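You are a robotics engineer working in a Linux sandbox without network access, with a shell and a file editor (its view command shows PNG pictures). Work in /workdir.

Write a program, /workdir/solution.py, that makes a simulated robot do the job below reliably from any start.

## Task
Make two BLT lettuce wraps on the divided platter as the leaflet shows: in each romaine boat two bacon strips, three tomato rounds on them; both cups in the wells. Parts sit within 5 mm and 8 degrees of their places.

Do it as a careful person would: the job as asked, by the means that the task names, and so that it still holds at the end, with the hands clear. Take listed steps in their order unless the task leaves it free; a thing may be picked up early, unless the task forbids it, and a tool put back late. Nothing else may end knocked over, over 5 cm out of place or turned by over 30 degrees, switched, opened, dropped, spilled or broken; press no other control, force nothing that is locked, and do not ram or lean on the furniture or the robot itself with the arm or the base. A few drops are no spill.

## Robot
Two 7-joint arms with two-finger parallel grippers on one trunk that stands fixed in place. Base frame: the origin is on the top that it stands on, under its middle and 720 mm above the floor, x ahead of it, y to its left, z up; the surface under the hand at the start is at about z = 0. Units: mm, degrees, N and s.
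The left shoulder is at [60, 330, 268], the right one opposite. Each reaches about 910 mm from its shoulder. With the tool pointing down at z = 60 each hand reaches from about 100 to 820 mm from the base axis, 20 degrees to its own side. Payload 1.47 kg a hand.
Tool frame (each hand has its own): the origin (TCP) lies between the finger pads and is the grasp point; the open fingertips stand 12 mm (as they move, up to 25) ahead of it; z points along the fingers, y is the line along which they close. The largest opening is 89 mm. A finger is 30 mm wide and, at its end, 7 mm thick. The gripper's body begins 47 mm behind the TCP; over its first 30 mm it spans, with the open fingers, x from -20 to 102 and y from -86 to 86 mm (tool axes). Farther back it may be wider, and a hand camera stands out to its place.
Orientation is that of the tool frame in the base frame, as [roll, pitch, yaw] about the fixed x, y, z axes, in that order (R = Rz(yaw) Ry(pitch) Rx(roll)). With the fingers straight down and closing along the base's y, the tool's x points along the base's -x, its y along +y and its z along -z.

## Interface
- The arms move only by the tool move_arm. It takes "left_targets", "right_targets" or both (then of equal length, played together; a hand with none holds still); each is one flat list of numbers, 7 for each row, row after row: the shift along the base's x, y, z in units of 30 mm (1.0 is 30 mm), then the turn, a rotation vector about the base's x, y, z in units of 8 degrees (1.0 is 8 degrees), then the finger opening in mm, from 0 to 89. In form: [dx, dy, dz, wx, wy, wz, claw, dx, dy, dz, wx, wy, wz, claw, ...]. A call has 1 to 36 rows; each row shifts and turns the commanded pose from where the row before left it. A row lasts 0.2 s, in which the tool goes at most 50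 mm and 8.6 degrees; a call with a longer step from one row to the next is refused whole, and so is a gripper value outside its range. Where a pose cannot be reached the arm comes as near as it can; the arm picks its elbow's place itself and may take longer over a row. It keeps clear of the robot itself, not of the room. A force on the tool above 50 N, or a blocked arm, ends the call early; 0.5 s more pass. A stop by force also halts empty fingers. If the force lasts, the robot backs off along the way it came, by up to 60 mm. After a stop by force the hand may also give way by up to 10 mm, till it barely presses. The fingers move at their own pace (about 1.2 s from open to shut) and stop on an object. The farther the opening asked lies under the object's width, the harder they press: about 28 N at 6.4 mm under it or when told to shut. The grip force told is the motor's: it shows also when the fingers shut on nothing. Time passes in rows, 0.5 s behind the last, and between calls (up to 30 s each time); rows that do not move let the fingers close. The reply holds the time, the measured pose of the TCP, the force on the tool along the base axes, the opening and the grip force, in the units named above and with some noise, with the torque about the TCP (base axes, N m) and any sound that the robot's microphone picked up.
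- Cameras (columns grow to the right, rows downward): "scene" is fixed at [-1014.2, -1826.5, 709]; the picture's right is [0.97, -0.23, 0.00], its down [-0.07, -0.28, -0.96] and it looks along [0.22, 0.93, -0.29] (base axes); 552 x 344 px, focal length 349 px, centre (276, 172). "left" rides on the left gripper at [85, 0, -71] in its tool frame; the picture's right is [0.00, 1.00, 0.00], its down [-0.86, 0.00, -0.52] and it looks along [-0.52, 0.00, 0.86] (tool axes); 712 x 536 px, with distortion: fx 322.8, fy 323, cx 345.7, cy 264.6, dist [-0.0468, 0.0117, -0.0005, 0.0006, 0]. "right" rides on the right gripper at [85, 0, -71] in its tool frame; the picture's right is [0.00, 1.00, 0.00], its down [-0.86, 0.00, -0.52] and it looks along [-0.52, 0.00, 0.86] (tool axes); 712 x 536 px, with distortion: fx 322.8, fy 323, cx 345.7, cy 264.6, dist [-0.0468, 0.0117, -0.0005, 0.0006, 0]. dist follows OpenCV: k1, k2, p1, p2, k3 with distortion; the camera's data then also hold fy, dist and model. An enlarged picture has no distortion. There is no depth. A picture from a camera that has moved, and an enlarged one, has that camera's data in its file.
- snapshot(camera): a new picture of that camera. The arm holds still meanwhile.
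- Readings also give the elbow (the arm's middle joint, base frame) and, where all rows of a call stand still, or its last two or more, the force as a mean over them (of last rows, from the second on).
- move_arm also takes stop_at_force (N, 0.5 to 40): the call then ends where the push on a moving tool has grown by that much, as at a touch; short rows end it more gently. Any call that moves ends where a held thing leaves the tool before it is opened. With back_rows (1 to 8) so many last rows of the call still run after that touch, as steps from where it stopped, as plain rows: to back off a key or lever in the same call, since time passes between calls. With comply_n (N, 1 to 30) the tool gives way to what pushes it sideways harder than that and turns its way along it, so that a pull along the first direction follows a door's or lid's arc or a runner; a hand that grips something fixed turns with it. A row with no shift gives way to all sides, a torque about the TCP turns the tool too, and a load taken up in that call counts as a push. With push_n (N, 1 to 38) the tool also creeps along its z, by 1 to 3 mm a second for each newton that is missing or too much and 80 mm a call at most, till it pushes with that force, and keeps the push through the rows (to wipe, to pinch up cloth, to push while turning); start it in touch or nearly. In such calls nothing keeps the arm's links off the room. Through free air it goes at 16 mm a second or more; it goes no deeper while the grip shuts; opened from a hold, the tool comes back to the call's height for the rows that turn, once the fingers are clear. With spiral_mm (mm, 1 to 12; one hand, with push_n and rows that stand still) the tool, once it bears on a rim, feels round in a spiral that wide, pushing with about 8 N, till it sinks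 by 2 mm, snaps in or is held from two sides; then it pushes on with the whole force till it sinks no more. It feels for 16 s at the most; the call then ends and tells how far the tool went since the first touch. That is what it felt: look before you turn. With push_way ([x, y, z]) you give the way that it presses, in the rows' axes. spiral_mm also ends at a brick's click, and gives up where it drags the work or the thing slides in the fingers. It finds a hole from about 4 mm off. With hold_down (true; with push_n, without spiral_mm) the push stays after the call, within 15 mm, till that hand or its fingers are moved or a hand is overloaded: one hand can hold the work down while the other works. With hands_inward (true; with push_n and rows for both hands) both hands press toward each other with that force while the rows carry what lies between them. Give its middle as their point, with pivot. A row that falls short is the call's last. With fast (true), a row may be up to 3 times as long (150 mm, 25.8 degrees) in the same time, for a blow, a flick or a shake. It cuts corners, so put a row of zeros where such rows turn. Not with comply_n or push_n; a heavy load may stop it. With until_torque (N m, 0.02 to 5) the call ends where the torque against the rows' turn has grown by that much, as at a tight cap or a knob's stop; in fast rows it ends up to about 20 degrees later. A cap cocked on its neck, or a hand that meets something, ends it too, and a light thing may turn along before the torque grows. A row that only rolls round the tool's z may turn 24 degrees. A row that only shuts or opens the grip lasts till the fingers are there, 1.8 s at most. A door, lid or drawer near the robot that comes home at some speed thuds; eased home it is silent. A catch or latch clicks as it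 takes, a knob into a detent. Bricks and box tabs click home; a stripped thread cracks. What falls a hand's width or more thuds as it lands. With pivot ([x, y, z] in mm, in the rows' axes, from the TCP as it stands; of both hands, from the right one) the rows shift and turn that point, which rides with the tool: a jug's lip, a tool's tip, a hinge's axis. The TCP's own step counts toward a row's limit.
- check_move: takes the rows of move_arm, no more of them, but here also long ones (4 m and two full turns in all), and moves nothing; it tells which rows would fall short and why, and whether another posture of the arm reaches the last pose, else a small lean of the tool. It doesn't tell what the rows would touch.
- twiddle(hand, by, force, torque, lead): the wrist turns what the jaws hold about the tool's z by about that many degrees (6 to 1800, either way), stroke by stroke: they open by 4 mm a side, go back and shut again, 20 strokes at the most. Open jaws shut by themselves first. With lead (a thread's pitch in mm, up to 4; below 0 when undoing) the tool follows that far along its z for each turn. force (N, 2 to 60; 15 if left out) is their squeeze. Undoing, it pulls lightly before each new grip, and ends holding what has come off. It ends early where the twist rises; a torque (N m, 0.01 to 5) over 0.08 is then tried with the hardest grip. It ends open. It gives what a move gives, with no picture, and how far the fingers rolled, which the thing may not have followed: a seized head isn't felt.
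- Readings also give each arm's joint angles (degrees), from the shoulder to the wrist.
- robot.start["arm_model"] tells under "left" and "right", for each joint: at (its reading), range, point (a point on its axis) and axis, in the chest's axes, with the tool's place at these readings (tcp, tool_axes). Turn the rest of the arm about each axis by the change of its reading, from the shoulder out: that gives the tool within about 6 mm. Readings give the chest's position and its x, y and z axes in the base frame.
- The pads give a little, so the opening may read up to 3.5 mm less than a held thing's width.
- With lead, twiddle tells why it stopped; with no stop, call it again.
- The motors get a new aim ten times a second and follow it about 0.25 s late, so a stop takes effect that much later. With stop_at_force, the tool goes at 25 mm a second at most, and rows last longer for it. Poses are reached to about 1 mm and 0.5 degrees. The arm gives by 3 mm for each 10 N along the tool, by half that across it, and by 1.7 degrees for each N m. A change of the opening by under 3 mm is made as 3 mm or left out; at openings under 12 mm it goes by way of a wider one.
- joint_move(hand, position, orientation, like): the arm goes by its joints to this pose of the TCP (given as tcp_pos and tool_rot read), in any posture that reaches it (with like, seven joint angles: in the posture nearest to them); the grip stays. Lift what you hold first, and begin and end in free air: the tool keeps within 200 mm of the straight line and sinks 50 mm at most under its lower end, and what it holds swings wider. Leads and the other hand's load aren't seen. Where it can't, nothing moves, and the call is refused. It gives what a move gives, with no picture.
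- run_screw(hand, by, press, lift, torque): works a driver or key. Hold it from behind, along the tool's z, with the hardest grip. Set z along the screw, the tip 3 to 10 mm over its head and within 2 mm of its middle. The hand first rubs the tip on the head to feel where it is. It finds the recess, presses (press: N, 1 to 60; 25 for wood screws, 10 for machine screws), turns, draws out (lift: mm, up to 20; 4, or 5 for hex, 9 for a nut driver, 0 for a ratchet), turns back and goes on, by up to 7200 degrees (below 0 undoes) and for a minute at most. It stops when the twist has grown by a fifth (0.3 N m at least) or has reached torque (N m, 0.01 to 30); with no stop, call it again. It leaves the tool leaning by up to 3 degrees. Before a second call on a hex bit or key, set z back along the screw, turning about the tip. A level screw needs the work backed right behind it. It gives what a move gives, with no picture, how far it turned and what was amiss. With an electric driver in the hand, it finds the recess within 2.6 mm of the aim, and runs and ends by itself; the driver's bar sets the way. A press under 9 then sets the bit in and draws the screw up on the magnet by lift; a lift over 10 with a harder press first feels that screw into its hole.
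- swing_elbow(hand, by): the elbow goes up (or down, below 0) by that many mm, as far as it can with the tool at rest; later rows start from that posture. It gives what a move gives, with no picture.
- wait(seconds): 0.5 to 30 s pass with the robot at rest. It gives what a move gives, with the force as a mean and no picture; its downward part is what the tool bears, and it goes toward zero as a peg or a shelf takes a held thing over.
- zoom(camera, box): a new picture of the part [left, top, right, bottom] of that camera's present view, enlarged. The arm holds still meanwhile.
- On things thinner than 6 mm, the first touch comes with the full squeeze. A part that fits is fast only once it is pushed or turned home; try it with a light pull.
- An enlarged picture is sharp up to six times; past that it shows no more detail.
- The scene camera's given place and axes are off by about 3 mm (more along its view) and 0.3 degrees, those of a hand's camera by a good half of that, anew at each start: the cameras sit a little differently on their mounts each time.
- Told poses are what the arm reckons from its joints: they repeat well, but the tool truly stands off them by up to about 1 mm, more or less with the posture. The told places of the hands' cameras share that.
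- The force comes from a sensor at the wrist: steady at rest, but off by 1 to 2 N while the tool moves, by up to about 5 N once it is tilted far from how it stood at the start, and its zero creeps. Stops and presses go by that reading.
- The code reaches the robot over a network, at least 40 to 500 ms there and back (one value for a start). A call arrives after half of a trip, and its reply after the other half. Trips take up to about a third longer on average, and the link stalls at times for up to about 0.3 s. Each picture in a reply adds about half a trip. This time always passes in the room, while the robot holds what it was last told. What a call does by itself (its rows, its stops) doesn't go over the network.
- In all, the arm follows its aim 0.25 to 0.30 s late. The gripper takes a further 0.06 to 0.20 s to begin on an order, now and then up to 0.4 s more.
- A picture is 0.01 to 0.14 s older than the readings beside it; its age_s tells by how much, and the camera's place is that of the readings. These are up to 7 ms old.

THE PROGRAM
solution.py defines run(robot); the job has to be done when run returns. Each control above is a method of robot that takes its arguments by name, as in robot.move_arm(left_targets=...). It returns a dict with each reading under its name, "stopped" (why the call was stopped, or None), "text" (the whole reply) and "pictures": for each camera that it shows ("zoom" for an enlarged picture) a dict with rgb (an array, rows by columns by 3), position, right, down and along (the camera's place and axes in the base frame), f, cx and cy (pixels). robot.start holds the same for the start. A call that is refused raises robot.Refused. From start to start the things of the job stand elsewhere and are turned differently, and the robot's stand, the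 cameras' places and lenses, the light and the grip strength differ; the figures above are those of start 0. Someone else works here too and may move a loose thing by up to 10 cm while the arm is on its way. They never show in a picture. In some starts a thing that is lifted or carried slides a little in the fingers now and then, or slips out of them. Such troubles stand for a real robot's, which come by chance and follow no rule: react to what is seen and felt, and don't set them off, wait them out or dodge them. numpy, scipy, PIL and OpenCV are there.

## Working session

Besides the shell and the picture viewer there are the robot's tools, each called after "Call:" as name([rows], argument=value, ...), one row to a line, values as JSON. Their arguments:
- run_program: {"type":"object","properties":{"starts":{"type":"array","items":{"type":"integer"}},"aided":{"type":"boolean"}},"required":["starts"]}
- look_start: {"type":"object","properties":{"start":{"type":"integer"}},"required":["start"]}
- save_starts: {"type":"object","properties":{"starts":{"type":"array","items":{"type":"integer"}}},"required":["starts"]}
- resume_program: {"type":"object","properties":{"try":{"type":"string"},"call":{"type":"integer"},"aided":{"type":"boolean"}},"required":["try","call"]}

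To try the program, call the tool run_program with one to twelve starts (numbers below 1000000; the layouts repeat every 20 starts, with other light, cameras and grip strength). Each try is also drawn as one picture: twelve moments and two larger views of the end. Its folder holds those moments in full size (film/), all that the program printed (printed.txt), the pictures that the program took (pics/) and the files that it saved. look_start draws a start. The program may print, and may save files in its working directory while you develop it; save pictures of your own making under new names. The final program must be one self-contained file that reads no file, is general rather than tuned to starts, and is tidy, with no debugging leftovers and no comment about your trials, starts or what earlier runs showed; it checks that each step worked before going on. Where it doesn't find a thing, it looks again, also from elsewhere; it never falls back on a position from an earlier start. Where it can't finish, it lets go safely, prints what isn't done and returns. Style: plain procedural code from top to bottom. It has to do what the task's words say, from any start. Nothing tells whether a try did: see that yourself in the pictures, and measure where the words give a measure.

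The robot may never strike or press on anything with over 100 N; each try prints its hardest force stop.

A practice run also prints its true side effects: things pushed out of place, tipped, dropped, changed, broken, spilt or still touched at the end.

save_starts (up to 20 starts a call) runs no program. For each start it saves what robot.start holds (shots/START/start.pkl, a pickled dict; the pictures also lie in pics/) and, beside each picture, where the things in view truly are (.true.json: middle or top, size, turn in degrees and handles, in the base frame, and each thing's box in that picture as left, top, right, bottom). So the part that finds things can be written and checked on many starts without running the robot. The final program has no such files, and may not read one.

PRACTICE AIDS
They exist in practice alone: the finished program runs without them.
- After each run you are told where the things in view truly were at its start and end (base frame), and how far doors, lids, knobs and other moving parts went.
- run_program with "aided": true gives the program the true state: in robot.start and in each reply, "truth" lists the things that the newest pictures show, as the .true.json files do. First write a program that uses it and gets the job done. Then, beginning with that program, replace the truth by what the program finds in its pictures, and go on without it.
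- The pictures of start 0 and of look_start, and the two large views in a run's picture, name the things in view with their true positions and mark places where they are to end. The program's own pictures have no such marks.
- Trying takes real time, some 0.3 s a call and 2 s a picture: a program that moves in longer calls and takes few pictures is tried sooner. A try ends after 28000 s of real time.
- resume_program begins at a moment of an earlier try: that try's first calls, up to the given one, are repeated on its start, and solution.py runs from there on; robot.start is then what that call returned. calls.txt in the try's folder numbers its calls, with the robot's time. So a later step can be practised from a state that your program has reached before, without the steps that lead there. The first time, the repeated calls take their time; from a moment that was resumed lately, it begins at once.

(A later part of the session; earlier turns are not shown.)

```bash
cd /workdir && cat vis.py; cat dev.py
```

```text
"""Two BLT lettuce wraps on the divided platter, as the leaflet shows.

Each hand camera is first calibrated on the empty platter. Then boats, bacon,
tomatoes and cups go to their places in turn: find the part by its colour, fit
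its outline, grip it gently, measure it in the hand, set it down, measure it again.

Lengths are in mm, angles in degrees, forces in N. A pose is a pair (position,
rotation matrix). A part's own x runs along its length, a boat's from stem to tip.
"""
import cv2
import numpy as np
from scipy.optimize import least_squares
from scipy.spatial.transform import Rotation


# ---------------------------------------------------------------- geometry

def turn(vector):
    return Rotation.from_rotvec(np.radians(vector)).as_matrix()


def turn_of(rot):
    return np.degrees(Rotation.from_matrix(rot).as_rotvec())


def wrap(angle):
    return (angle + 180) % 360 - 180


def heading_of(rot):
    return np.degrees(np.arctan2(rot[1, 0] - rot[0, 1], rot[0, 0] + rot[1, 1]))


def tilt_of(rot):
    return np.degrees(np.arccos(min(1.0, abs(rot[2, 2]))))


def level(position, heading=0.0):
    return np.array(position, float), turn([0, 0, heading])


def compose(outer, inner):
    return outer[0] + outer[1] @ inner[0], outer[1] @ inner[1]


def relative(frame, pose):
    return frame[1].T @ (pose[0] - frame[0]), frame[1].T @ pose[1]


def shifted(pose, change):
    return pose[0] + change[:3], turn(change[3:6]) @ pose[1]


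def raised(pose, by):
    return pose[0] + [0, 0, by], pose[1]


def carried(pose, points):
    return np.asarray(points, float) @ pose[1].T + pose[0]


def ring(radius, z, count=40):
    angle = np.linspace(0, 2 * np.pi, count, endpoint=False)
    return np.c_[radius * np.cos(angle), radius * np.sin(angle), np.full(count, float(z))]


def slab(length, width, corner, heights):
    arc = ring(corner, 0, 24) @ turn([0, 0, 7.5]).T
    arc[:, :2] += np.sign(arc[:, :2]) * [length / 2 - corner, width / 2 - corner]
    return np.vstack([arc + [0, 0, z] for z in heights])


# ---------------------------------------------------------------- the things

BOAT_SIDE = np.array([(-97.5, 10.3, -3), (-55, 37, 6), (-30, 41.5, 9.5), (0, 43.8, 11.5), (30, 44.3, 11),
                      (55, 42.8, 11), (70, 39.2, 10.5), (85, 25.7, 9), (98, 9.7, 4),
                      (-96, 10, -13), (-50, 24, -13), (0, 28, -13), (50, 26, -13), (75, 12, -13)])

# Points whose hull gives the edge that the cameras see best: for the cups that is the rim,
# and for a "topping", a tomato round that lies on bacon, it is the bright top face.
SHAPE = {
    "platter": slab(226, 294, 15, [6]),
    "boat": np.vstack([BOAT_SIDE, BOAT_SIDE * [1, -1, 1]]),
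    "bacon": slab(106.5, 25.4, 7, [-1.3, 1]),
    "tomato": np.vstack([ring(19, -4), ring(19.9, 0.8), ring(19.3, 4)]),
    "topping": ring(19.5, 4),
    "pickle": ring(24, 16.4),
    "sauce": np.vstack([ring(27.6, 16), ring(27.6, 12.6)]),
}
# How ragged that edge is (mm), and how far outside it the colour seems to end (pixels).
RAGGED = {"platter": 0.4, "boat": 1.0, "bacon": 0.6, "tomato": 0.35, "topping": 0.35, "pickle": 0.35, "sauce": 0.35}
HALO = {"platter": 1.4, "boat": -0.3, "bacon": 0.4, "tomato": 0.1, "topping": 0, "pickle": -0.3, "sauce": -0.5}
# For the search: colour map, usual height of the middle, headings to try, the bands
# inside and outside the outline that are compared, and the least contrast between them.
TEMPLATE = {
    "platter": ("platter", 7, range(-88, 90, 4), (2, 8), (2, 8), 0.2),
    "boat": ("boat", 21, range(0, 180, 9), (4, 22), (3, 10), 0.4),
    "bacon": ("meat", 15, range(0, 180, 9), (2, 14), (2, 6), 0.35),
    "tomato": ("flesh", 12, [0], (3, 20), (2, 6), 0.3),
    "pickle": ("olive", 22, [0], (7, 24), (0, 6), 0.3),
    "sauce": ("sauce", 23, [0], (0, 5), (-26, -10), 0.3),
}


# ---------------------------------------------------------------- cameras

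MOUNT = {"left": np.zeros(6), "right": np.zeros(6)}  # true mount less the told one
CAST = {"left": np.zeros(3), "right": np.zeros(3)}   # colour cast, as log ratios
CELL = 2.0                                           # mm per cell of a plan view


def tip_ahead(opening):
    """How far the fingertips stand ahead of the TCP."""
    return np.sqrt(55 ** 2 - (opening / 2 - 8.985) ** 2) - 30.04


def in_camera(view, points):
    mount = MOUNT[view["hand"]]
    return ((points - view["camera"][0]) @ view["camera"][1] - mount[:3]) @ turn(mount[3:])


def project(view, points):
    q = in_camera(view, points)
    x, y = np.clip(q[:, :2] / np.maximum(q[:, 2:], 5), -1.8, 1.8).T
    k1, k2, p1, p2, k3 = view["dist"]
    r2 = x * x + y * y
    gain = 1 + r2 * (k1 + r2 * (k2 + r2 * k3))
    u = x * gain + 2 * p1 * x * y + p2 * (r2 + 2 * x * x)
    v = y * gain + 2 * p2 * x * y + p1 * (r2 + 2 * y * y)
    return np.c_[view["f"] * u + view["cx"], view["fy"] * v + view["cy"]] - 0.5


def blank_out(image, view, points):
    cv2.fillConvexPoly(image, cv2.convexHull(np.round(project(view, points)).astype(np.int32)), 0)


def make_view(picture, hand, tool_pose, opening):
    """A picture with its camera, and the mask of what the gripper doesn't hide."""
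    axes = np.array([picture[name] for name in ("right", "down", "along")], float).T
    view = dict(picture, hand=hand, camera=(np.array(picture["position"], float), axes), maps={})
    view["log"] = np.log(cv2.GaussianBlur(picture["rgb"].astype(np.float32), (0, 0), 0.8) + 6)
    free = np.ones(picture["rgb"].shape[:2], np.uint8)
    tip, half = tip_ahead(opening), opening / 2
    finger = [(half - 0.5, tip + 0.5), (half + 9, tip + 0.5), (half + 15, tip - 38), (half - 0.5, tip - 45)]
    link = [(half - 0.5, tip - 38), (half + 14, tip - 41), (half + 27, tip - 56), (8, -75), (66, -75)]
    for side in (-1, 1):
        for part in (finger, link):
            blank_out(free, view, carried(tool_pose, [(x, side * y, z) for x in (-16, 16) for y, z in part]))
    free[-48:] = 0
    view["free"] = cv2.erode(free, np.ones((5, 5), np.uint8), borderValue=0).astype(np.float32)
    return view


def without(view, things):
    """The view with what these things, pairs of kind and pose, hide taken out of sight."""
    free = view["free"].copy()
    for kind, pose in things:
        body = SHAPE[kind] + 4 * np.sign(SHAPE[kind]) * [1, 1, 0]
        blank_out(free, view, carried(pose, np.vstack([body, body * [0.8, 0.8, -1]])))
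    return dict(view, free=free)


def sample(image, uv):
    uv = uv.astype(np.float32)
    return cv2.remap(image, uv[..., 0], uv[..., 1], cv2.INTER_LINEAR)


def ramp(value, low, high):
    return np.clip((value - low) / (high - low), 0, 1)


def colour_map(view, name):
    """A picture that is high where the colour is that of the named thing."""
    if name not in view["maps"]:
        r, g, b = np.moveaxis(view["log"] - CAST[view["hand"]].astype(np.float32), 2, 0)
        red = r - g - np.maximum(g - b, 0) / 2
        if name == "platter":
            image = 1.5 * ramp(b - r, -0.9, 0.3)
        elif name == "boat":
            image = ramp(np.minimum(g - r + (g - b) / 2, 4 * (g - r)), 0.25, 1.1)
        elif name == "bacon":
            image = ramp(red, 0.0, 0.45)
        elif name == "meat":
            image = ramp(r - g - abs(g - b - 0.05), 0.1, 0.3) * ramp(r - b, 1.0, 0.75)
        elif name == "tomato":
            image = 1.3 * ramp(red, 0.0, 0.8)
        elif name == "topping":
            image = r + (r - g) / 4
        elif name == "flesh":
            image = ramp(np.minimum(r - b, 1.4 * (r - g)), 0.5, 0.85)
        elif name == "pickle":
            image = -b / 1.5
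        elif name == "olive":
            image = ramp(g - b, 0.35, 0.55) * ramp(abs(r - g), 0.25, 0.12)
        elif name == "sauce":
            image = -(r + g + b) / 4
        elif name == "green":
            image = g - r
        else:  # wood
            image = ramp(r - g, 0.04, 0.08)
        view["maps"][name] = image.astype(np.float32)
    return view["maps"][name]


def plan_view(view, height):
    """A grid on a level plane under the camera, its pixels, and where it is in good sight."""
    camera = view["camera"][0]
    reach = 1.3 * (camera[2] - height)
    xs = np.arange(max(60, camera[0] - reach), camera[0] + reach / 2, CELL)
    ys = np.arange(camera[1] - reach, camera[1] + reach, CELL)
    grid = np.stack(np.meshgrid(xs, ys, indexing="ij"), -1)
    uv = project(view, np.c_[grid.reshape(-1, 2), np.full(grid.size // 2, height)]).reshape(grid.shape)
    steep = np.linalg.norm(grid - camera[:2], axis=2) < reach
    return grid, uv, (sample(view["free"], uv) * steep).astype(np.float32)


def depth_inside(kind, heading, margin=16):
    """A plan of the thing: for each cell, how deep it lies inside the outline."""
    half = int((np.linalg.norm(SHAPE[kind][:, :2], axis=1).max() + margin) / CELL)
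    corners = (SHAPE[kind] @ turn([0, 0, heading]).T)[:, 1::-1] / CELL + half
    body = np.zeros((2 * half + 1, 2 * half + 1), np.uint8)
    cv2.fillConvexPoly(body, cv2.convexHull(np.round(corners * 16).astype(np.int32)), 1, shift=4)
    return CELL * (cv2.distanceTransform(body, cv2.DIST_L2, 5) - cv2.distanceTransform(1 - body, cv2.DIST_L2, 5))


def mean_under(image, mask):
    kernel = (mask / mask.sum()).astype(np.float32)
    return cv2.filter2D(image.astype(np.float32), -1, kernel, borderType=cv2.BORDER_CONSTANT)


def clutter_plan(view, height):
    """A plan that is 0 on bare, plain surfaces and 1 on things, edges and what is out of sight."""
    grid, uv, free = plan_view(view, height)
    slopes = np.gradient(cv2.GaussianBlur(sample(view["log"], uv), (0, 0), 0.7), CELL, axis=(0, 1))
    clutter = ramp(np.hypot(*slopes).max(axis=2), 0.025, 0.06)
    for name in ("boat", "meat", "flesh", "olive"):
        clutter = np.maximum(clutter, ramp(sample(colour_map(view, name), uv), 0.3, 0.7))
    return grid, uv, np.maximum(clutter, 1 - free).astype(np.float32)


# ---------------------------------------------------------------- finding and measuring

def stem_first(view, pose):
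    """Turns a boat's rough pose round if its pale stem lies at the wrong end."""
    points = np.array([(x, y, -10) for x in range(45, 85, 4) for y in (-8, -5, 5, 8)])
    green = []
    for end in (1, -1):
        uv = project(view, carried(pose, points * [end, 1, 1]))[None]
        values = sample(colour_map(view, "green"), uv)[sample(view["free"], uv) > 0.9]
        green.append(np.median(values) if len(values) > 8 else 0.18)
    if green[0] < green[1]:
        pose = pose[0], turn([0, 0, 180]) @ pose[1]
    return compose(pose, level([-5, 0, 0]))


def search(kind, view, ignored=()):
    """Rough poses of the things of that kind in one picture, best first."""
    name, height, headings, inner, outer, least = TEMPLATE[kind]
    colour = colour_map(view, name).copy()
    for pose in ignored:
        blank_out(colour, view, carried(pose, SHAPE[kind] * [1.05, 1.12, 1]))
    grid, uv, free = plan_view(view, height + SHAPE[kind][:, 2].max())
    image = sample(colour, uv) * free
    best, best_heading = np.zeros(free.shape), np.zeros(free.shape)
    for heading in headings:
        depth = depth_inside(kind, heading)
        if kind == "boat":
            depth = (depth + depth[::-1, ::-1]) / 2
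        means = []
        for band in ((depth > inner[0]) & (depth <= inner[1]), (-depth > outer[0]) & (-depth <= outer[1])):
            share = mean_under(free, band)
            means.append(np.where(share > 0.6, mean_under(image, band) / np.maximum(share, 0.6), np.nan))
        contrast = np.nan_to_num(means[0] - means[1])
        best_heading[contrast > best] = heading
        best = np.maximum(best, contrast)
    found = []
    while best.max() > least and len(found) < 14:
        cell = np.unravel_index(best.argmax(), best.shape)
        pose = level([*grid[cell], height], best_heading[cell])
        found.append(stem_first(view, pose) if kind == "boat" else pose)
        local = (grid - grid[cell]) @ pose[1][:2, :2]
        best[np.all(abs(local) < 1.7 * SHAPE[kind][:, :2].max(axis=0), axis=2)] = 0
    return found


def outline(view, kind, pose, count):
    """Points along a thing's outline, in its own frame, and the outward directions in the picture."""
    q = in_camera(view, carried(pose, SHAPE[kind]))
    flat = (q[:, :2] / np.maximum(q[:, 2:], 5)).astype(np.float32)
    corners = SHAPE[kind][cv2.convexHull(flat, returnPoints=False)[:, 0]]
    corners = np.vstack([corners, corners[:1]])
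    run = np.r_[0, np.cumsum(np.linalg.norm(np.diff(corners[:, :2], axis=0), axis=1) + 1e-3)]
    at = (np.arange(count) + 0.5) * run[-1] / count
    before, points, after = [np.column_stack([np.interp((at + d) % run[-1], run, c) for c in corners.T])
                             for d in (-1.5, 0, 1.5)]
    along = project(view, carried(pose, after)) - project(view, carried(pose, before))
    return points, along[:, ::-1] * [1, -1] / (np.linalg.norm(along, axis=1, keepdims=True) + 1e-6)


def find_edges(view, kind, pose, reach, halo):
    """Looks up to `reach` mm to both sides of the outline for where the thing's colour ends."""
    points, outward = outline(view, kind, pose, 120 if kind in ("platter", "boat", "bacon") else 72)
    scale = view["f"] / np.maximum(in_camera(view, carried(pose, points))[:, 2], 50)
    uv = project(view, carried(pose, points)) + outward * halo
    span = np.maximum(reach * scale, 2.5)[:, None]
    steps = np.arange(-int(2 * span.max()) - 5, int(2 * span.max()) + 6) / 2
    where = uv[:, None] + outward[:, None] * steps[None, :, None]
    profile, free = sample(colour_map(view, kind), where), sample(view["free"], where) > 0.99
    steps, free = steps[3:-3], free[:, :-6] & free[:, 6:]
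    drop = free * (profile[:, :-6] + profile[:, 1:-5] - profile[:, 5:-1] - profile[:, 6:]) / 2
    peak = (drop >= np.roll(drop, 1, 1)) & (drop >= np.roll(drop, -1, 1)) & (abs(steps) < span)
    peak &= np.roll(free, 1, 1) & np.roll(free, -1, 1)
    best = np.argmax(drop * peak * (1 - 0.5 * (steps / span) ** 2), axis=1).clip(1, len(steps) - 2)
    rows = np.arange(len(points))
    before, top, after = drop[rows, best - 1], drop[rows, best], drop[rows, best + 1]
    offset = steps[best] + 0.25 * ((before - after) / np.minimum(before - 2 * top + after, -1e-4)).clip(-1, 1)
    weight = ramp(top, 0.05, 0.2) * peak[rows, best]
    seen = free[:, len(steps) // 2]
    return dict(view=view, points=points[seen], outward=outward[seen], scale=scale[seen],
                uv=(uv + outward * offset[:, None])[seen], weight=weight[seen])


def misses(all_edges, pose, halo):
    """How far, in mm, the edges found lie outside the outline."""
    return np.concatenate([
        (np.sum((e["uv"] - project(e["view"], carried(pose, e["points"]))) * e["outward"], axis=1) - halo) / e["scale"]
        for e in all_edges])


def fit(kind, pose, views, doubt, reaches=(8, 4, 2.5, 2), with_mount=False):
    """Refines a pose by the thing's outline; `doubt` is how far each of its six numbers may be off.

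    With `with_mount` the camera's mount is fitted too. Returns the pose and the
    share of the outline in sight that met an edge.
    """
    doubt = np.r_[doubt, 1.2, [2, 2, 2, 0.2, 0.2, 0.2] if with_mount else []]
    change = np.zeros(len(doubt))
    for reach in reaches:
        edges = [find_edges(view, kind, shifted(pose, change), reach, HALO[kind] + change[6]) for view in views]
        weight = np.concatenate([e["weight"] for e in edges])
        if len(weight) < 15:
            return pose, 0.0

        def off(change):
            if with_mount:
                MOUNT[views[0]["hand"]] = change[7:]
            return misses(edges, shifted(pose, change), HALO[kind] + change[6])

        def errors(change):
            scaled = off(change) / max(RAGGED[kind], reach / 5)
            return np.r_[np.sign(scaled) * np.sqrt(np.log1p(scaled ** 2)) * weight / 2, change / doubt]

        change = least_squares(errors, change, x_scale=doubt, max_nfev=8).x
        good = (abs(off(change)) < 2 * RAGGED[kind] + 0.3) & (weight > 0.3)
    return shifted(pose, change), float(good.mean())


import pickle as _pk, time as _tm
_D = dict(n=0, truth=[], all={})
_NAME = {'boat': 'romaine boat', 'bacon': 'crisp bacon strip', 'tomato': 'roma tomato round', 'pickle': 'pickle cup', 'sauce': 'special sauce cup', 'platter': 'divided platter'}
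def _f(a):
    if isinstance(a, tuple) and len(a) == 2 and np.shape(a[1]) == (3, 3):
        return '%s h%.0f t%.0f' % (_f(a[0]), heading_of(a[1]), tilt_of(a[1]))
    if isinstance(a, (np.ndarray, list)):
        return '[' + ' '.join(('%.1f' if len(a) != 7 else '%.0f') % x for x in a) + ']'
    return '%.2f' % a if isinstance(a, (float, np.floating)) else str(a)
def note(*args, off=None, true_place=None):
    s = '%6.1f #%d ' % (ROBOT['reply']['t'], _D['n']) + ' '.join(_f(a) for a in args)
    T = [t for t in _D['truth'] if off and t['name'] == _NAME[off[0]]]
    if T:
        t = min(T, key=lambda t: np.linalg.norm(off[1][0] - t['centre']))
        s += ' | err %s t%d' % (_f(off[1][0] - t['centre']), t['tilt'])
        P = [p for p in _D['truth'] if p['name'] == 'divided platter']
        if true_place and P:
            s += ' TRUE %s y%.0f' % (_f(relative(level(P[0]['centre'], P[0]['yaw'] + 90), level(t['centre']))[0] - true_place), t['yaw'])
    open('log.txt', 'a').write(s + '\n')
def keep(o, hand):
    _D['n'] += 1; _D['truth'] = o.get('truth', [])
    p = dict(o['pictures'][hand]); p['rgb'] = cv2.imencode('.png', p['rgb'])[1]
    _pk.dump(dict(pic=p, hand=hand, tool=tool(hand), w=reading(hand, 'gripper_width'), truth=_D['truth'], mount=MOUNT[hand], cast=CAST[hand], platter=PLATTER.get(hand)), open('k%03d.pkl' % _D['n'], 'wb'))
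def final():
    note('END cpu %.0f' % _tm.process_time())
_print = print
def print(*a):
    _print(*a); note('PRINT', *a)
```

```bash
cd /workdir && cat judge.py ctx.sh data2.py; ls runs | tail -30; df -h /workdir | tail -1
```

```text
"""judge.py: paste-free judge from the last dev pictures / logs: prints worst true offsets from log"""
import sys,glob,re,numpy as np
for run in sorted(glob.glob('runs/%s_*'%sys.argv[1])):
    log=open(run+'/log.txt').read(); last={}
    for m in re.finditer(r'placed (\w+) (\(.*?\)) .* TRUE \[(.*?)\] y(-?\d+)',log): last[m.group(1),m.group(2)]=(np.hypot(*map(float,m.group(3).split()[:2])),int(m.group(4)))
    w={}
    for (k,p),(d,y) in last.items(): w[k]=max(w.get(k,0),float(round(d,1)))
    print(run[5:],len(last),w,'slips',log.count('slip felt'),'drags',log.count('DRAG'),[l.split('PRINT ')[1][:60] for l in log.split('\n') if 'PRINT' in l])
#!/bin/bash
# ctx.sh run [before] [after]
grep -v -E "follow|seen .* 0\.[0-4][0-9] |seen .*True" runs/$1/log.txt | grep -E -B${2:-6} -A${3:-1} "PRINT|DRAG|slip" | sed -E 's/ +/ /g' | cut -c1-150
import pickle,glob,numpy as np,cv2
from PIL import Image
import importlib.util,sys
def mod():
    src=open('vis.py').read()+open('act.py').read()
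    import types
    m=types.ModuleType('S'); m.note=lambda *a,**k:None; m.keep=m.note; m.final=m.note
    exec(compile(src,'S','exec'),m.__dict__); return m
V=mod()
NAME={'romaine boat':'boat','crisp bacon strip':'bacon','roma tomato round':'tomato','pickle cup':'pickle','special sauce cup':'sauce','divided platter':'platter'}
def load(run,n,cal=True):
    o=pickle.load(open(f'runs/{run}/k{n:03d}.pkl','rb'))
    p=dict(o['pic']); p['rgb']=cv2.imdecode(p['rgb'],1)
    if cal: V.MOUNT[o['hand']]=o['mount']; V.CAST[o['hand']]=o['cast']
    if o['platter'] is not None: V.PLATTER[o['hand']]=o['platter']
    v=V.make_view(p,o['hand'],o['tool'],o['w']); v['truth']=o['truth']; v['o']=o; return v
def things(v,kind): return [t for t in v['truth'] if NAME.get(t['name'])==kind]
def tpose(t): return np.array(t['centre'],float),V.turn([0,0,t['yaw']+90])
def mont(ims,nc,out='v/m.png',sc=1.):
    H=max(i.shape[0] for i in ims); W=max(i.shape[1] for i in ims)
    M=np.zeros((H*((len(ims)+nc-1)//nc),W*nc,3),np.uint8)
    for k,i in enumerate(ims):
        if i.ndim==2: i=np.dstack([np.clip(i*255,0,255).astype(np.uint8)]*3)
        M[k//nc*H:k//nc*H+i.shape[0],k%nc*W:k%nc*W+i.shape[1]]=i
    Image.fromarray(M).resize((int(M.shape[1]*sc),int(M.shape[0]*sc)),Image.LANCZOS).save(out)
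def raw(v): return np.ascontiguousarray(v['rgb'][::-1,::-1])
def overlay(v,kind,pose,reach=3,crop=None,z=1,g=0.8):
    im=cv2.resize(((v['rgb']/255.)**g*255).astype(np.uint8),None,fx=z,fy=z,interpolation=cv2.INTER_CUBIC)
    P,_=V.outline(v,kind,pose,150); uv=V.project(v,P@pose[1].T+pose[0])
    f=lambda u:tuple(int(round((a+.5)*z-.5)) for a in u)
    e=V.find_edges(v,kind,pose,reach,V.HALO[kind])
    for u,w in zip(e['uv'],e['weight']):
        if w>0: cv2.circle(im,f(u),2 if w>.5 else 1,(255,0,255),-1)
    for u in uv: cv2.circle(im,f(u),1,(0,255,255),-1)
    if crop:
        c=f((uv.min(0)+uv.max(0))/2); im=cv2.copyMakeBorder(im,999,999,999,999,0)[999+c[1]-crop:999+c[1]+crop,999+c[0]-crop:999+c[0]+crop]
    return np.ascontiguousarray(im[::-1,::-1])
020_start46
020_start52
021_start52
022_start52
023_start12
023_start26
023_start61
023_start78
024_start61
024_start78
025_start100
025_start102
025_start104
025_start105
025_start111
025_start114
025_start115
025_start117
026_start121
026_start123
026_start127
026_start128
026_start129
026_start130
026_start133
026_start134
026_start136
026_start137
026_start138
026_start139
/dev/vda        252G  6.9G   75G   9% /
```

```bash
cd /workdir && python3 judge.py 026; for s in 136 128 137 138; do echo == $s; ./ctx.sh 026_start$s 7 2; done
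```

```text
026_start121 14 {'boat': 1.0, 'bacon': 2.0, 'tomato': 2.0, 'pickle': 0, 'sauce': 1.0} slips 4 drags 1 ["boat: the boat doesn't sit in its place", "tomato: the tomato isn't where it was seen", "pickle: the pickle isn't between the fingers", "sauce: the sauce isn't between the fingers", "sauce: the sauce isn't between the fingers"]
026_start123 14 {'boat': 2.2, 'bacon': 3.2, 'tomato': 2.2, 'pickle': 1.0, 'sauce': 1.0} slips 0 drags 0 []
026_start127 14 {'boat': 2.0, 'bacon': 2.2, 'tomato': 2.2, 'pickle': 1.0, 'sauce': 1.0} slips 0 drags 0 ["tomato: the tomato isn't where it was seen"]
026_start128 14 {'boat': 3.0, 'bacon': 3.2, 'tomato': 2.2, 'pickle': 1.4, 'sauce': 1.0} slips 0 drags 0 ["boat: the boat doesn't sit in its place", "tomato: the tomato isn't between the fingers"]
026_start129 3 {'boat': 1.4, 'bacon': 0} slips 2 drags 0 ["boat: the boat isn't between the fingers", "bacon: the bacon doesn't sit in its place", "giving up: the platter isn't to be seen", 'not done: 3 of 4 places for bacon', 'not done: 6 of 6 places for tomato', 'not done: 1 of 1 places for pickle', 'not done: 1 of 1 places for sauce']
026_start130 14 {'boat': 1.4, 'bacon': 3.6, 'tomato': 3.0, 'pickle': 0, 'sauce': 0} slips 1 drags 0 []
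026_start133 14 {'boat': 2.2, 'bacon': 2.0, 'tomato': 2.2, 'pickle': 1.0, 'sauce': 1.0} slips 1 drags 0 ["boat: the boat isn't between the fingers", "boat: the boat doesn't sit in its place"]
026_start134 14 {'boat': 1.4, 'bacon': 2.8, 'tomato': 3.2, 'pickle': 1.0, 'sauce': 0} slips 0 drags 0 ['sauce: the fingers have no proper hold on the sauce', "sauce: the sauce isn't where it was seen", 'sauce: the fingers have no proper hold on the sauce', 'sauce: the fingers have no proper hold on the sauce', 'sauce: the fingers have no proper hold on the sauce']
026_start136 14 {'boat': 2.0, 'bacon': 1.4, 'tomato': 2.0, 'pickle': 1.0, 'sauce': 1.0} slips 1 drags 1 ["sauce: the sauce isn't between the fingers"]
026_start137 14 {'boat': 1.4, 'bacon': 3.6, 'tomato': 2.8, 'pickle': 1.0, 'sauce': 0} slips 0 drags 0 ["tomato: the tomato isn't between the fingers"]
026_start138 14 {'boat': 1.0, 'bacon': 1.0, 'tomato': 3.0, 'pickle': 1.0, 'sauce': 1.0} slips 0 drags 1 ["tomato: the tomato isn't where it was seen", "tomato: the tomato isn't where it was seen"]
026_start139 14 {'boat': 1.0, 'bacon': 2.0, 'tomato': 2.2, 'pickle': 0, 'sauce': 1.0} slips 0 drags 0 ["boat: the boat isn't where it was seen"]
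== 136
 522.1 #80 ground 8.1 True
 526.4 #80 grip tomato 38.00 38.40 0.40
 526.4 #81 held tomato [-0.2 -0.4 20.5] [-1.8 0.6] 0.96 0.40 | err [-0.5 -0.3 -0.2] t0
 532.3 #82 held tomato [-0.5 -0.2 21.0] [-3.8 0.4] 1.00 0.60 | err [-1.1 -0.3 -1.2] t1
 535.7 #83 held tomato [-1.1 -0.2 19.8] [1.1 0.8] 0.85 1.30 | err [-1.8 0.1 0.7] t0
 539.6 #83 down False [0.3 0.4 -0.1] [0.2 0.1 -0.1] [-10 4 39 150 -6 27 35]
 546.0 #84 placed tomato (44, -96, 10) [3.9 0.5 0.0] 0.00 0.61 1.00 | err [-0.2 -0.6 0.0] t0 TRUE [3.0 1.0 0.0] y-90
 555.6 #84 DRAG [-1.7 -0.6 -0.0 0.0 0.0 -0.0] 20.34 0.10 [-0.3 -0.1 0.4] [-13 4 42 149 -6 28 34]
 556.9 #84 dragged 19.97 [0.7 0.0 1.8]
 560.6 #85 placed tomato (44, -96, 10) [1.4 0.4 0.0] 0.00 0.78 1.00 | err [-0.6 0.3 0.0] t0 TRUE [1.0 0.0 0.0] y-90
--
 750.3 #114 PICK sauce [247.3 298.8 23.2] h0 t1 190
 753.7 #114 posture left True [28 -27 -14 138 -7 68 18]
 763.1 #115 measured sauce [247.9 298.7 24.6] h0 t0 1.00 | err [-0.1 0.7 -0.4] t0
 766.0 #116 measured sauce [248.0 298.9 25.1] h-0 t0 1.00 | err [0.0 0.9 0.1] t0
 774.2 #116 grip sauce 53.00 54.70 16.90
 774.2 #117 held sauce [-0.3 -0.7 24.7] [0.1 0.5] 0.98 16.90 | err [0.4 0.3 0.1] t0
 774.2 #117 spot [264.0 234.0] 67.38
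 779.4 #117 slip felt [264.1 232.5 89.4] 53.10 0.10
 780.4 #118 held sauce [-0.3 -0.7 24.6] [-0.1 0.8] 0.02 0.00 | err [3.8 -1.7 39.8] t0
 782.8 #119 held sauce [-0.1 -0.6 27.2] [-3.5 0.9] 0.32 0.00 | err [4.3 -1.1 72.2] t0
 785.1 #119 PRINT sauce: the sauce isn't between the fingers
 787.9 #119 posture left False [-78 26 122 126 157 -70 -130]
 796.3 #120 seen sauce [259.0 236.7 23.2] h0 t0 1.00 False
== 128
 103.6 #19 measured boat [425.6 423.9 18.6] h-178 t8 0.91 | err [-0.4 -0.1 0.6] t10
 112.3 #19 grip boat 76.50 77.70 4.70
 112.3 #20 held boat [-56.8 1.5 14.9] [-10.1 1.9] 0.75 4.70 | err [-1.5 0.7 0.6] t10
 120.8 #21 held boat [-56.8 1.7 17.1] [-10.6 2.5] 0.87 4.70 | err [2.7 1.2 -1.5] t1
 124.5 #22 held boat [-56.9 1.8 17.7] [-10.7 1.6] 0.88 4.80 | err [3.4 1.8 -1.5] t2
 128.7 #22 down False [0.7 -0.1 -0.8] [0.3 0.5 0.0] [51 -2 2 159 23 14 -148]
 139.5 #23 placed boat (0, 96, 12) [-3.6 -0.2 -0.0] 0.86 1.86 0.85 | err [-1.4 0.2 -0.2] t0 TRUE [-2.0 -1.0 0.0] y-89
 139.5 #23 PRINT boat: the boat doesn't sit in its place
 141.5 #24 seen boat [331.7 43.8 20.7] h-0 t3 0.76 False
 143.8 #25 placed boat (0, 96, 12) [-3.8 -0.2 -0.0] 0.88 2.09 0.83 | err [-1.6 0.2 -0.2] t0 TRUE [-2.0 -1.0 0.0] y-89
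--
 669.4 #108 measured tomato [235.6 -345.9 11.4] h1 t1 1.00 | err [-0.4 -0.9 -0.6] t0
 674.9 #108 ground 8.2 True
 679.0 #108 grip tomato 38.00 38.40 1.40
 679.0 #109 held tomato [1.0 0.3 20.7] [0.7 -0.8] 0.98 1.40 | err [0.3 -0.3 -0.1] t0
 679.0 #109 spot [278.0 -386.3] 58.41
 683.3 #110 held tomato [0.8 0.3 19.2] [-1.6 -0.5] 0.09 0.00 | err [-0.2 -1.4 41.5] t0
 685.5 #111 held tomato [1.0 0.3 20.7] [0.7 -0.8] 0.00 0.20 | err [-0.0 -1.4 75.7] t0
 687.4 #111 PRINT tomato: the tomato isn't between the fingers
 691.3 #111 posture right False [86 27 -122 126 -156 -71 133]
 700.2 #111 posture right False [-3 -34 37 138 21 72 22]
== 137
 398.8 #69 measured tomato [172.7 -513.6 12.0] h-2 t1 1.00 | err [0.7 0.4 0.0] t0
 404.1 #69 ground 8.1 True
 408.4 #69 grip tomato 38.00 38.30 0.90
 408.4 #70 held tomato [-0.0 0.3 21.4] [0.4 1.8] 0.98 0.90 | err [1.2 0.0 -0.1] t0
 416.9 #71 held tomato [-0.0 0.3 24.4] [1.0 1.4] 1.00 0.60 | err [1.0 -0.5 -0.3] t0
 420.0 #72 held tomato [1.4 0.4 32.3] [5.1 -0.1] 0.33 0.50 | err [2.5 -0.8 4.5] t0
 422.0 #73 held tomato [0.1 0.3 25.5] [2.2 1.0] 0.11 0.10 | err [1.3 -1.0 46.9] t0
 424.0 #73 PRINT tomato: the tomato isn't between the fingers
 427.0 #74 seen tomato [258.2 -339.8 12.0] h-1 t1 1.00 False
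 427.0 #74 seen tomato [245.0 -3.4 12.3] h-0 t7 0.96 False
== 138
 480.0 #71 seen tomato [175.9 -451.5 12.1] h0 t3 1.00 False
 480.0 #71 seen tomato [262.7 -406.8 12.0] h-0 t2 1.00 False
 480.0 #71 seen tomato [202.1 -298.6 12.0] h-1 t3 1.00 False
 480.0 #71 seen tomato [164.8 -376.5 12.1] h0 t16 1.00 False
 480.0 #71 PICK tomato [262.7 -406.8 12.0] h-0 t2 180
 484.2 #72 measured tomato [262.4 -407.0 11.3] h-0 t1 1.00 | err [0.4 0.0 -0.7] t0
 488.1 #73 measured tomato [262.4 -407.0 11.2] h-0 t1 0.00 | err [9.4 -54.0 -0.8] t0
 488.1 #73 PRINT tomato: the tomato isn't where it was seen
 493.8 #74 seen tomato [202.0 -298.7 12.1] h0 t0 1.00 False
 493.8 #74 seen tomato [253.9 -352.9 12.1] h-0 t0 1.00 False
--
 718.5 #102 held tomato [-0.1 0.1 20.5] [2.1 -1.0] 0.96 0.80 | err [1.0 -0.0 0.1] t0
 718.5 #102 spot [270.0 -283.9] 70.04
 723.4 #103 held tomato [-0.5 0.1 21.3] [4.0 -1.0] 1.00 0.60 | err [-0.2 -0.5 -0.3] t0
 737.6 #103 posture right False [93 -28 -59 126 155 -72 -134]
 744.0 #104 seen tomato [164.4 -376.9 12.1] h0 t16 1.00 False
 746.2 #104 posture right True [10 -38 -13 146 -9 72 3]
 753.9 #105 measured tomato [162.5 -377.2 9.6] h2 t16 1.00 | err [0.5 -0.2 0.6] t17
 764.1 #105 DRAG [43.0 -19.3 -0.0 0.0 0.0 0.0] 17.11 0.40 [0.3 -0.4 1.0] [-86 31 72 152 149 -48 -138]
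 771.5 #105 dragged 10.01 [0.3 -0.3 0.1]
 775.8 #106 measured tomato [203.2 -394.4 12.8] h0 t7 0.14 | err [21.2 -8.4 0.8] t0
 775.8 #106 PRINT tomato: the tomato isn't where it was seen
 780.8 #106 posture right False [-120 32 120 126 151 -73 -142]
 782.9 #106 posture right False [-89 29 93 95 151 -87 -150]
```

```bash
cd /workdir && grep -h -E "grip (sauce|pickle)" runs/02[56]_*/log.txt | awk '{print $4,$5,$6,$7}' | sort | uniq -c | awk '{printf "%s %s %s %s %s | ", $1,$2,$3,$4,$5} END {print ""}'; echo; ./ctx.sh 026_start121 5 3 | tail -60
```

```text
1 pickle 53.00 54.10 3.50 | 1 pickle 53.00 54.30 26.40 | 1 pickle 53.00 54.40 27.50 | 1 pickle 53.00 54.70 16.90 | 1 pickle 53.00 54.70 17.20 | 1 pickle 53.00 54.70 17.30 | 1 pickle 53.00 54.80 16.90 | 1 pickle 53.00 54.80 17.20 | 1 pickle 53.00 54.80 17.50 | 1 pickle 53.00 54.90 16.70 | 1 pickle 53.00 54.90 17.40 | 1 pickle 53.00 55.00 16.80 | 1 pickle 53.00 55.10 17.20 | 1 pickle 53.00 55.10 17.50 | 2 pickle 53.00 55.20 17.00 | 1 pickle 53.00 55.20 17.20 | 1 pickle 53.00 55.20 17.40 | 1 pickle 53.00 55.30 17.00 | 1 pickle 53.00 55.40 17.00 | 1 pickle 53.00 55.40 17.10 | 1 pickle 53.00 55.50 17.70 | 1 pickle 53.00 55.60 16.80 | 1 pickle 53.00 55.60 17.40 | 1 pickle 53.00 55.70 16.60 | 1 pickle 53.00 55.70 17.20 | 1 pickle 53.00 55.70 17.30 | 1 sauce 52.00 53.50 17.20 | 1 sauce 52.50 53.20 0.90 | 1 sauce 52.50 53.20 1.20 | 1 sauce 52.50 53.20 1.50 | 1 sauce 52.50 55.20 18.20 | 1 sauce 53.00 53.80 3.10 | 1 sauce 53.00 54.00 1.80 | 2 sauce 53.00 54.00 2.10 | 1 sauce 53.00 54.00 2.40 | 1 sauce 53.00 54.00 2.50 | 2 sauce 53.00 54.00 2.60 | 2 sauce 53.00 54.00 2.70 | 1 sauce 53.00 54.10 2.90 | 1 sauce 53.00 54.20 26.60 | 1 sauce 53.00 54.40 27.60 | 1 sauce 53.00 54.40 27.90 | 1 sauce 53.00 54.50 27.50 | 1 sauce 53.00 54.50 27.70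 | 1 sauce 53.00 54.70 16.70 | 1 sauce 53.00 54.70 16.80 | 1 sauce 53.00 54.70 16.90 | 2 sauce 53.00 54.80 16.90 | 1 sauce 53.00 54.80 17.20 | 1 sauce 53.00 54.80 17.30 | 1 sauce 53.00 54.90 17.00 | 1 sauce 53.00 54.90 17.90 | 1 sauce 53.00 55.20 17.10 | 1 sauce 53.00 55.20 17.40 | 1 sauce 53.00 55.20 17.60 | 2 sauce 53.00 55.20 17.70 | 1 sauce 53.00 55.30 17.40 | 1 sauce 53.00 55.30 18.10 | 1 sauce 53.00 55.40 17.20 | 1 sauce 53.00 55.40 17.60 | 1 sauce 53.00 55.50 17.40 | 1 sauce 53.00 55.60 17.50 | 1 sauce 53.00 55.60 17.60 | 1 sauce 53.00 55.60 17.70 | 1 sauce 53.00 55.60 17.80 | 2 sauce 53.00 55.70 17.50 | 1 sauce 53.00 55.70 17.80 | 1 sauce 53.00 55.70 18.50 | 1 sauce 53.00 55.70 18.60 | 1 sauce 53.00 55.80 17.80 | 

--
 453.5 #78 seen tomato [198.5 -292.8 12.0] h0 t3 1.00 False
 453.5 #78 seen tomato [233.8 -234.7 12.1] h-0 t3 1.00 False
 453.5 #78 seen tomato [163.6 -364.8 12.1] h-1 t17 1.00 False
 453.5 #78 PICK tomato [249.8 -470.9 12.0] h-0 t2 240
 457.8 #79 measured tomato [249.6 -471.0 11.7] h-0 t2 0.00 | err [5.6 -55.0 -0.3] t0
 457.8 #79 PRINT tomato: the tomato isn't where it was seen
 463.2 #80 seen tomato [197.4 -293.2 12.1] h-0 t1 1.00 False
 463.2 #80 seen tomato [232.3 -235.4 12.0] h1 t4 1.00 False
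 463.2 #80 seen tomato [163.1 -363.0 12.5] h1 t18 0.97 False
--
 672.4 #108 down False [-0.1 0.0 -0.5] [0.3 0.4 0.7] [3 -4 33 158 6 25 30]
 678.2 #109 placed tomato (44, -96, 10) [1.8 -0.2 0.0] 0.00 1.44 1.00 | err [0.1 -1.0 0.0] t0 TRUE [1.0 0.0 0.0] y-118
 680.8 #110 seen tomato [163.6 -365.0 12.1] h-1 t17 1.00 False
 682.6 #110 posture right True [-4 -38 -1 146 -2 72 -4]
 689.1 #111 measured tomato [161.5 -365.0 9.1] h-2 t19 1.00 | err [-1.5 -0.0 -1.9] t21
 698.4 #111 DRAG [49.9 -16.8 -0.0 0.0 0.0 0.0] 16.22 0.00 [1.0 -1.0 0.2] [-82 31 74 154 148 -48 -137]
 706.4 #111 dragged 15.12 [-0.3 -1.3 2.7]
 710.0 #112 measured tomato [202.8 -380.0 11.5] h-0 t0 1.00 | err [-1.2 -1.0 -0.5] t0
 713.9 #112 posture right False [-114 32 120 126 152 -74 -143]
--
 888.1 #139 PICK pickle [207.6 159.1 22.1] h-0 t0 230
 892.0 #140 measured pickle [210.3 160.6 26.2] h0 t1 0.94 | err [0.3 0.6 1.2] t0
 894.6 #141 measured pickle [210.1 160.3 25.6] h0 t1 0.88 | err [0.1 0.3 0.6] t0
 902.0 #141 grip pickle 53.00 54.30 26.40
 902.0 #142 held pickle [0.3 0.0 24.5] [-0.5 -0.2] 1.00 26.40 | err [0.0 0.6 0.6] t0
 904.1 #142 slip felt [210.9 160.2 60.2] 54.30 3.70
 909.0 #142 slip felt [337.2 -49.9 88.9] 52.40 0.00
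 910.0 #143 held pickle [0.1 0.0 23.5] [-4.5 1.6] 0.32 0.00 | err [-0.2 -0.1 42.3] t0
 911.9 #144 held pickle [0.2 0.0 25.2] [-7.7 3.2] 0.42 0.00 | err [-1.0 -0.4 75.8] t0
 913.9 #144 PRINT pickle: the pickle isn't between the fingers
 915.2 #145 seen pickle [336.6 -49.8 22.1] h0 t2 1.00 False
 916.9 #146 placed pickle (52, 0, 15.5) [0.2 0.1 0.0] -0.01 1.35 1.00 | err [-0.1 -0.1 -0.5] t0 TRUE [0.0 0.0 0.5] y139
 918.5 #147 placed boat (0, -96, 12) [0.2 -0.8 -0.0] 0.04 1.19 0.82 | err [-0.0 0.0 0.0] t0 TRUE [0.0 -1.0 0.0] y-91
--
 967.7 #153 PICK sauce [262.7 260.3 23.2] h-0 t1 180
 973.0 #154 measured sauce [263.4 260.6 24.5] h-0 t0 1.00 | err [-0.6 -0.4 -0.5] t0
 975.5 #155 measured sauce [263.7 260.6 25.1] h-0 t0 0.99 | err [-0.3 -0.4 0.1] t0
 983.1 #155 grip sauce 53.00 55.20 17.70
 983.1 #156 held sauce [0.2 0.2 22.7] [0.5 0.4] 0.96 17.70 | err [-0.3 -0.5 0.1] t0
 986.3 #156 slip felt [264.1 261.0 87.3] 52.40 0.10
 990.4 #157 held sauce [0.3 0.3 23.2] [2.7 0.4] 0.09 0.10 | err [-31.6 -310.6 39.0] t0
 992.3 #158 held sauce [0.2 0.3 22.1] [-1.4 0.6] 0.30 0.20 | err [-31.7 -311.0 75.5] t0
 994.1 #158 PRINT sauce: the sauce isn't between the fingers
 995.6 #159 seen sauce [264.5 262.4 23.2] h1 t0 1.00 False
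1000.8 #160 seen sauce [262.8 260.0 23.0] h1 t8 0.56 False
1004.6 #161 seen sauce [264.3 260.2 23.2] h2 t3 0.78 False
--
1004.6 #161 PICK sauce [264.3 260.2 23.2] h2 t3 220
1011.6 #162 measured sauce [265.0 259.6 25.1] h3 t1 0.99 | err [-0.0 -0.4 0.1] t0
1014.2 #163 measured sauce [264.9 259.7 25.1] h3 t0 1.00 | err [-0.1 -0.3 0.1] t0
1021.5 #163 grip sauce 53.00 55.70 18.60
1021.5 #164 held sauce [0.9 0.1 24.0] [0.5 -1.0] 0.98 18.60 | err [0.0 0.2 0.1] t0
1025.8 #164 slip felt [250.5 128.6 88.9] 52.40 0.10
1027.8 #165 held sauce [1.0 0.1 24.2] [1.4 -1.3] 0.09 0.20 | err [-25.5 -228.9 38.6] t0
1029.7 #166 held sauce [0.8 0.1 21.9] [-0.8 -0.4] 0.36 0.00 | err [-25.2 -229.4 76.4] t0
1031.7 #166 PRINT sauce: the sauce isn't between the fingers
1033.2 #167 seen sauce [256.9 180.4 23.0] h-0 t0 1.00 False
1037.0 #168 seen sauce [257.2 178.6 23.1] h-0 t1 0.97 False
1037.0 #168 PICK sauce [257.2 178.6 23.1] h-0 t1 150
```

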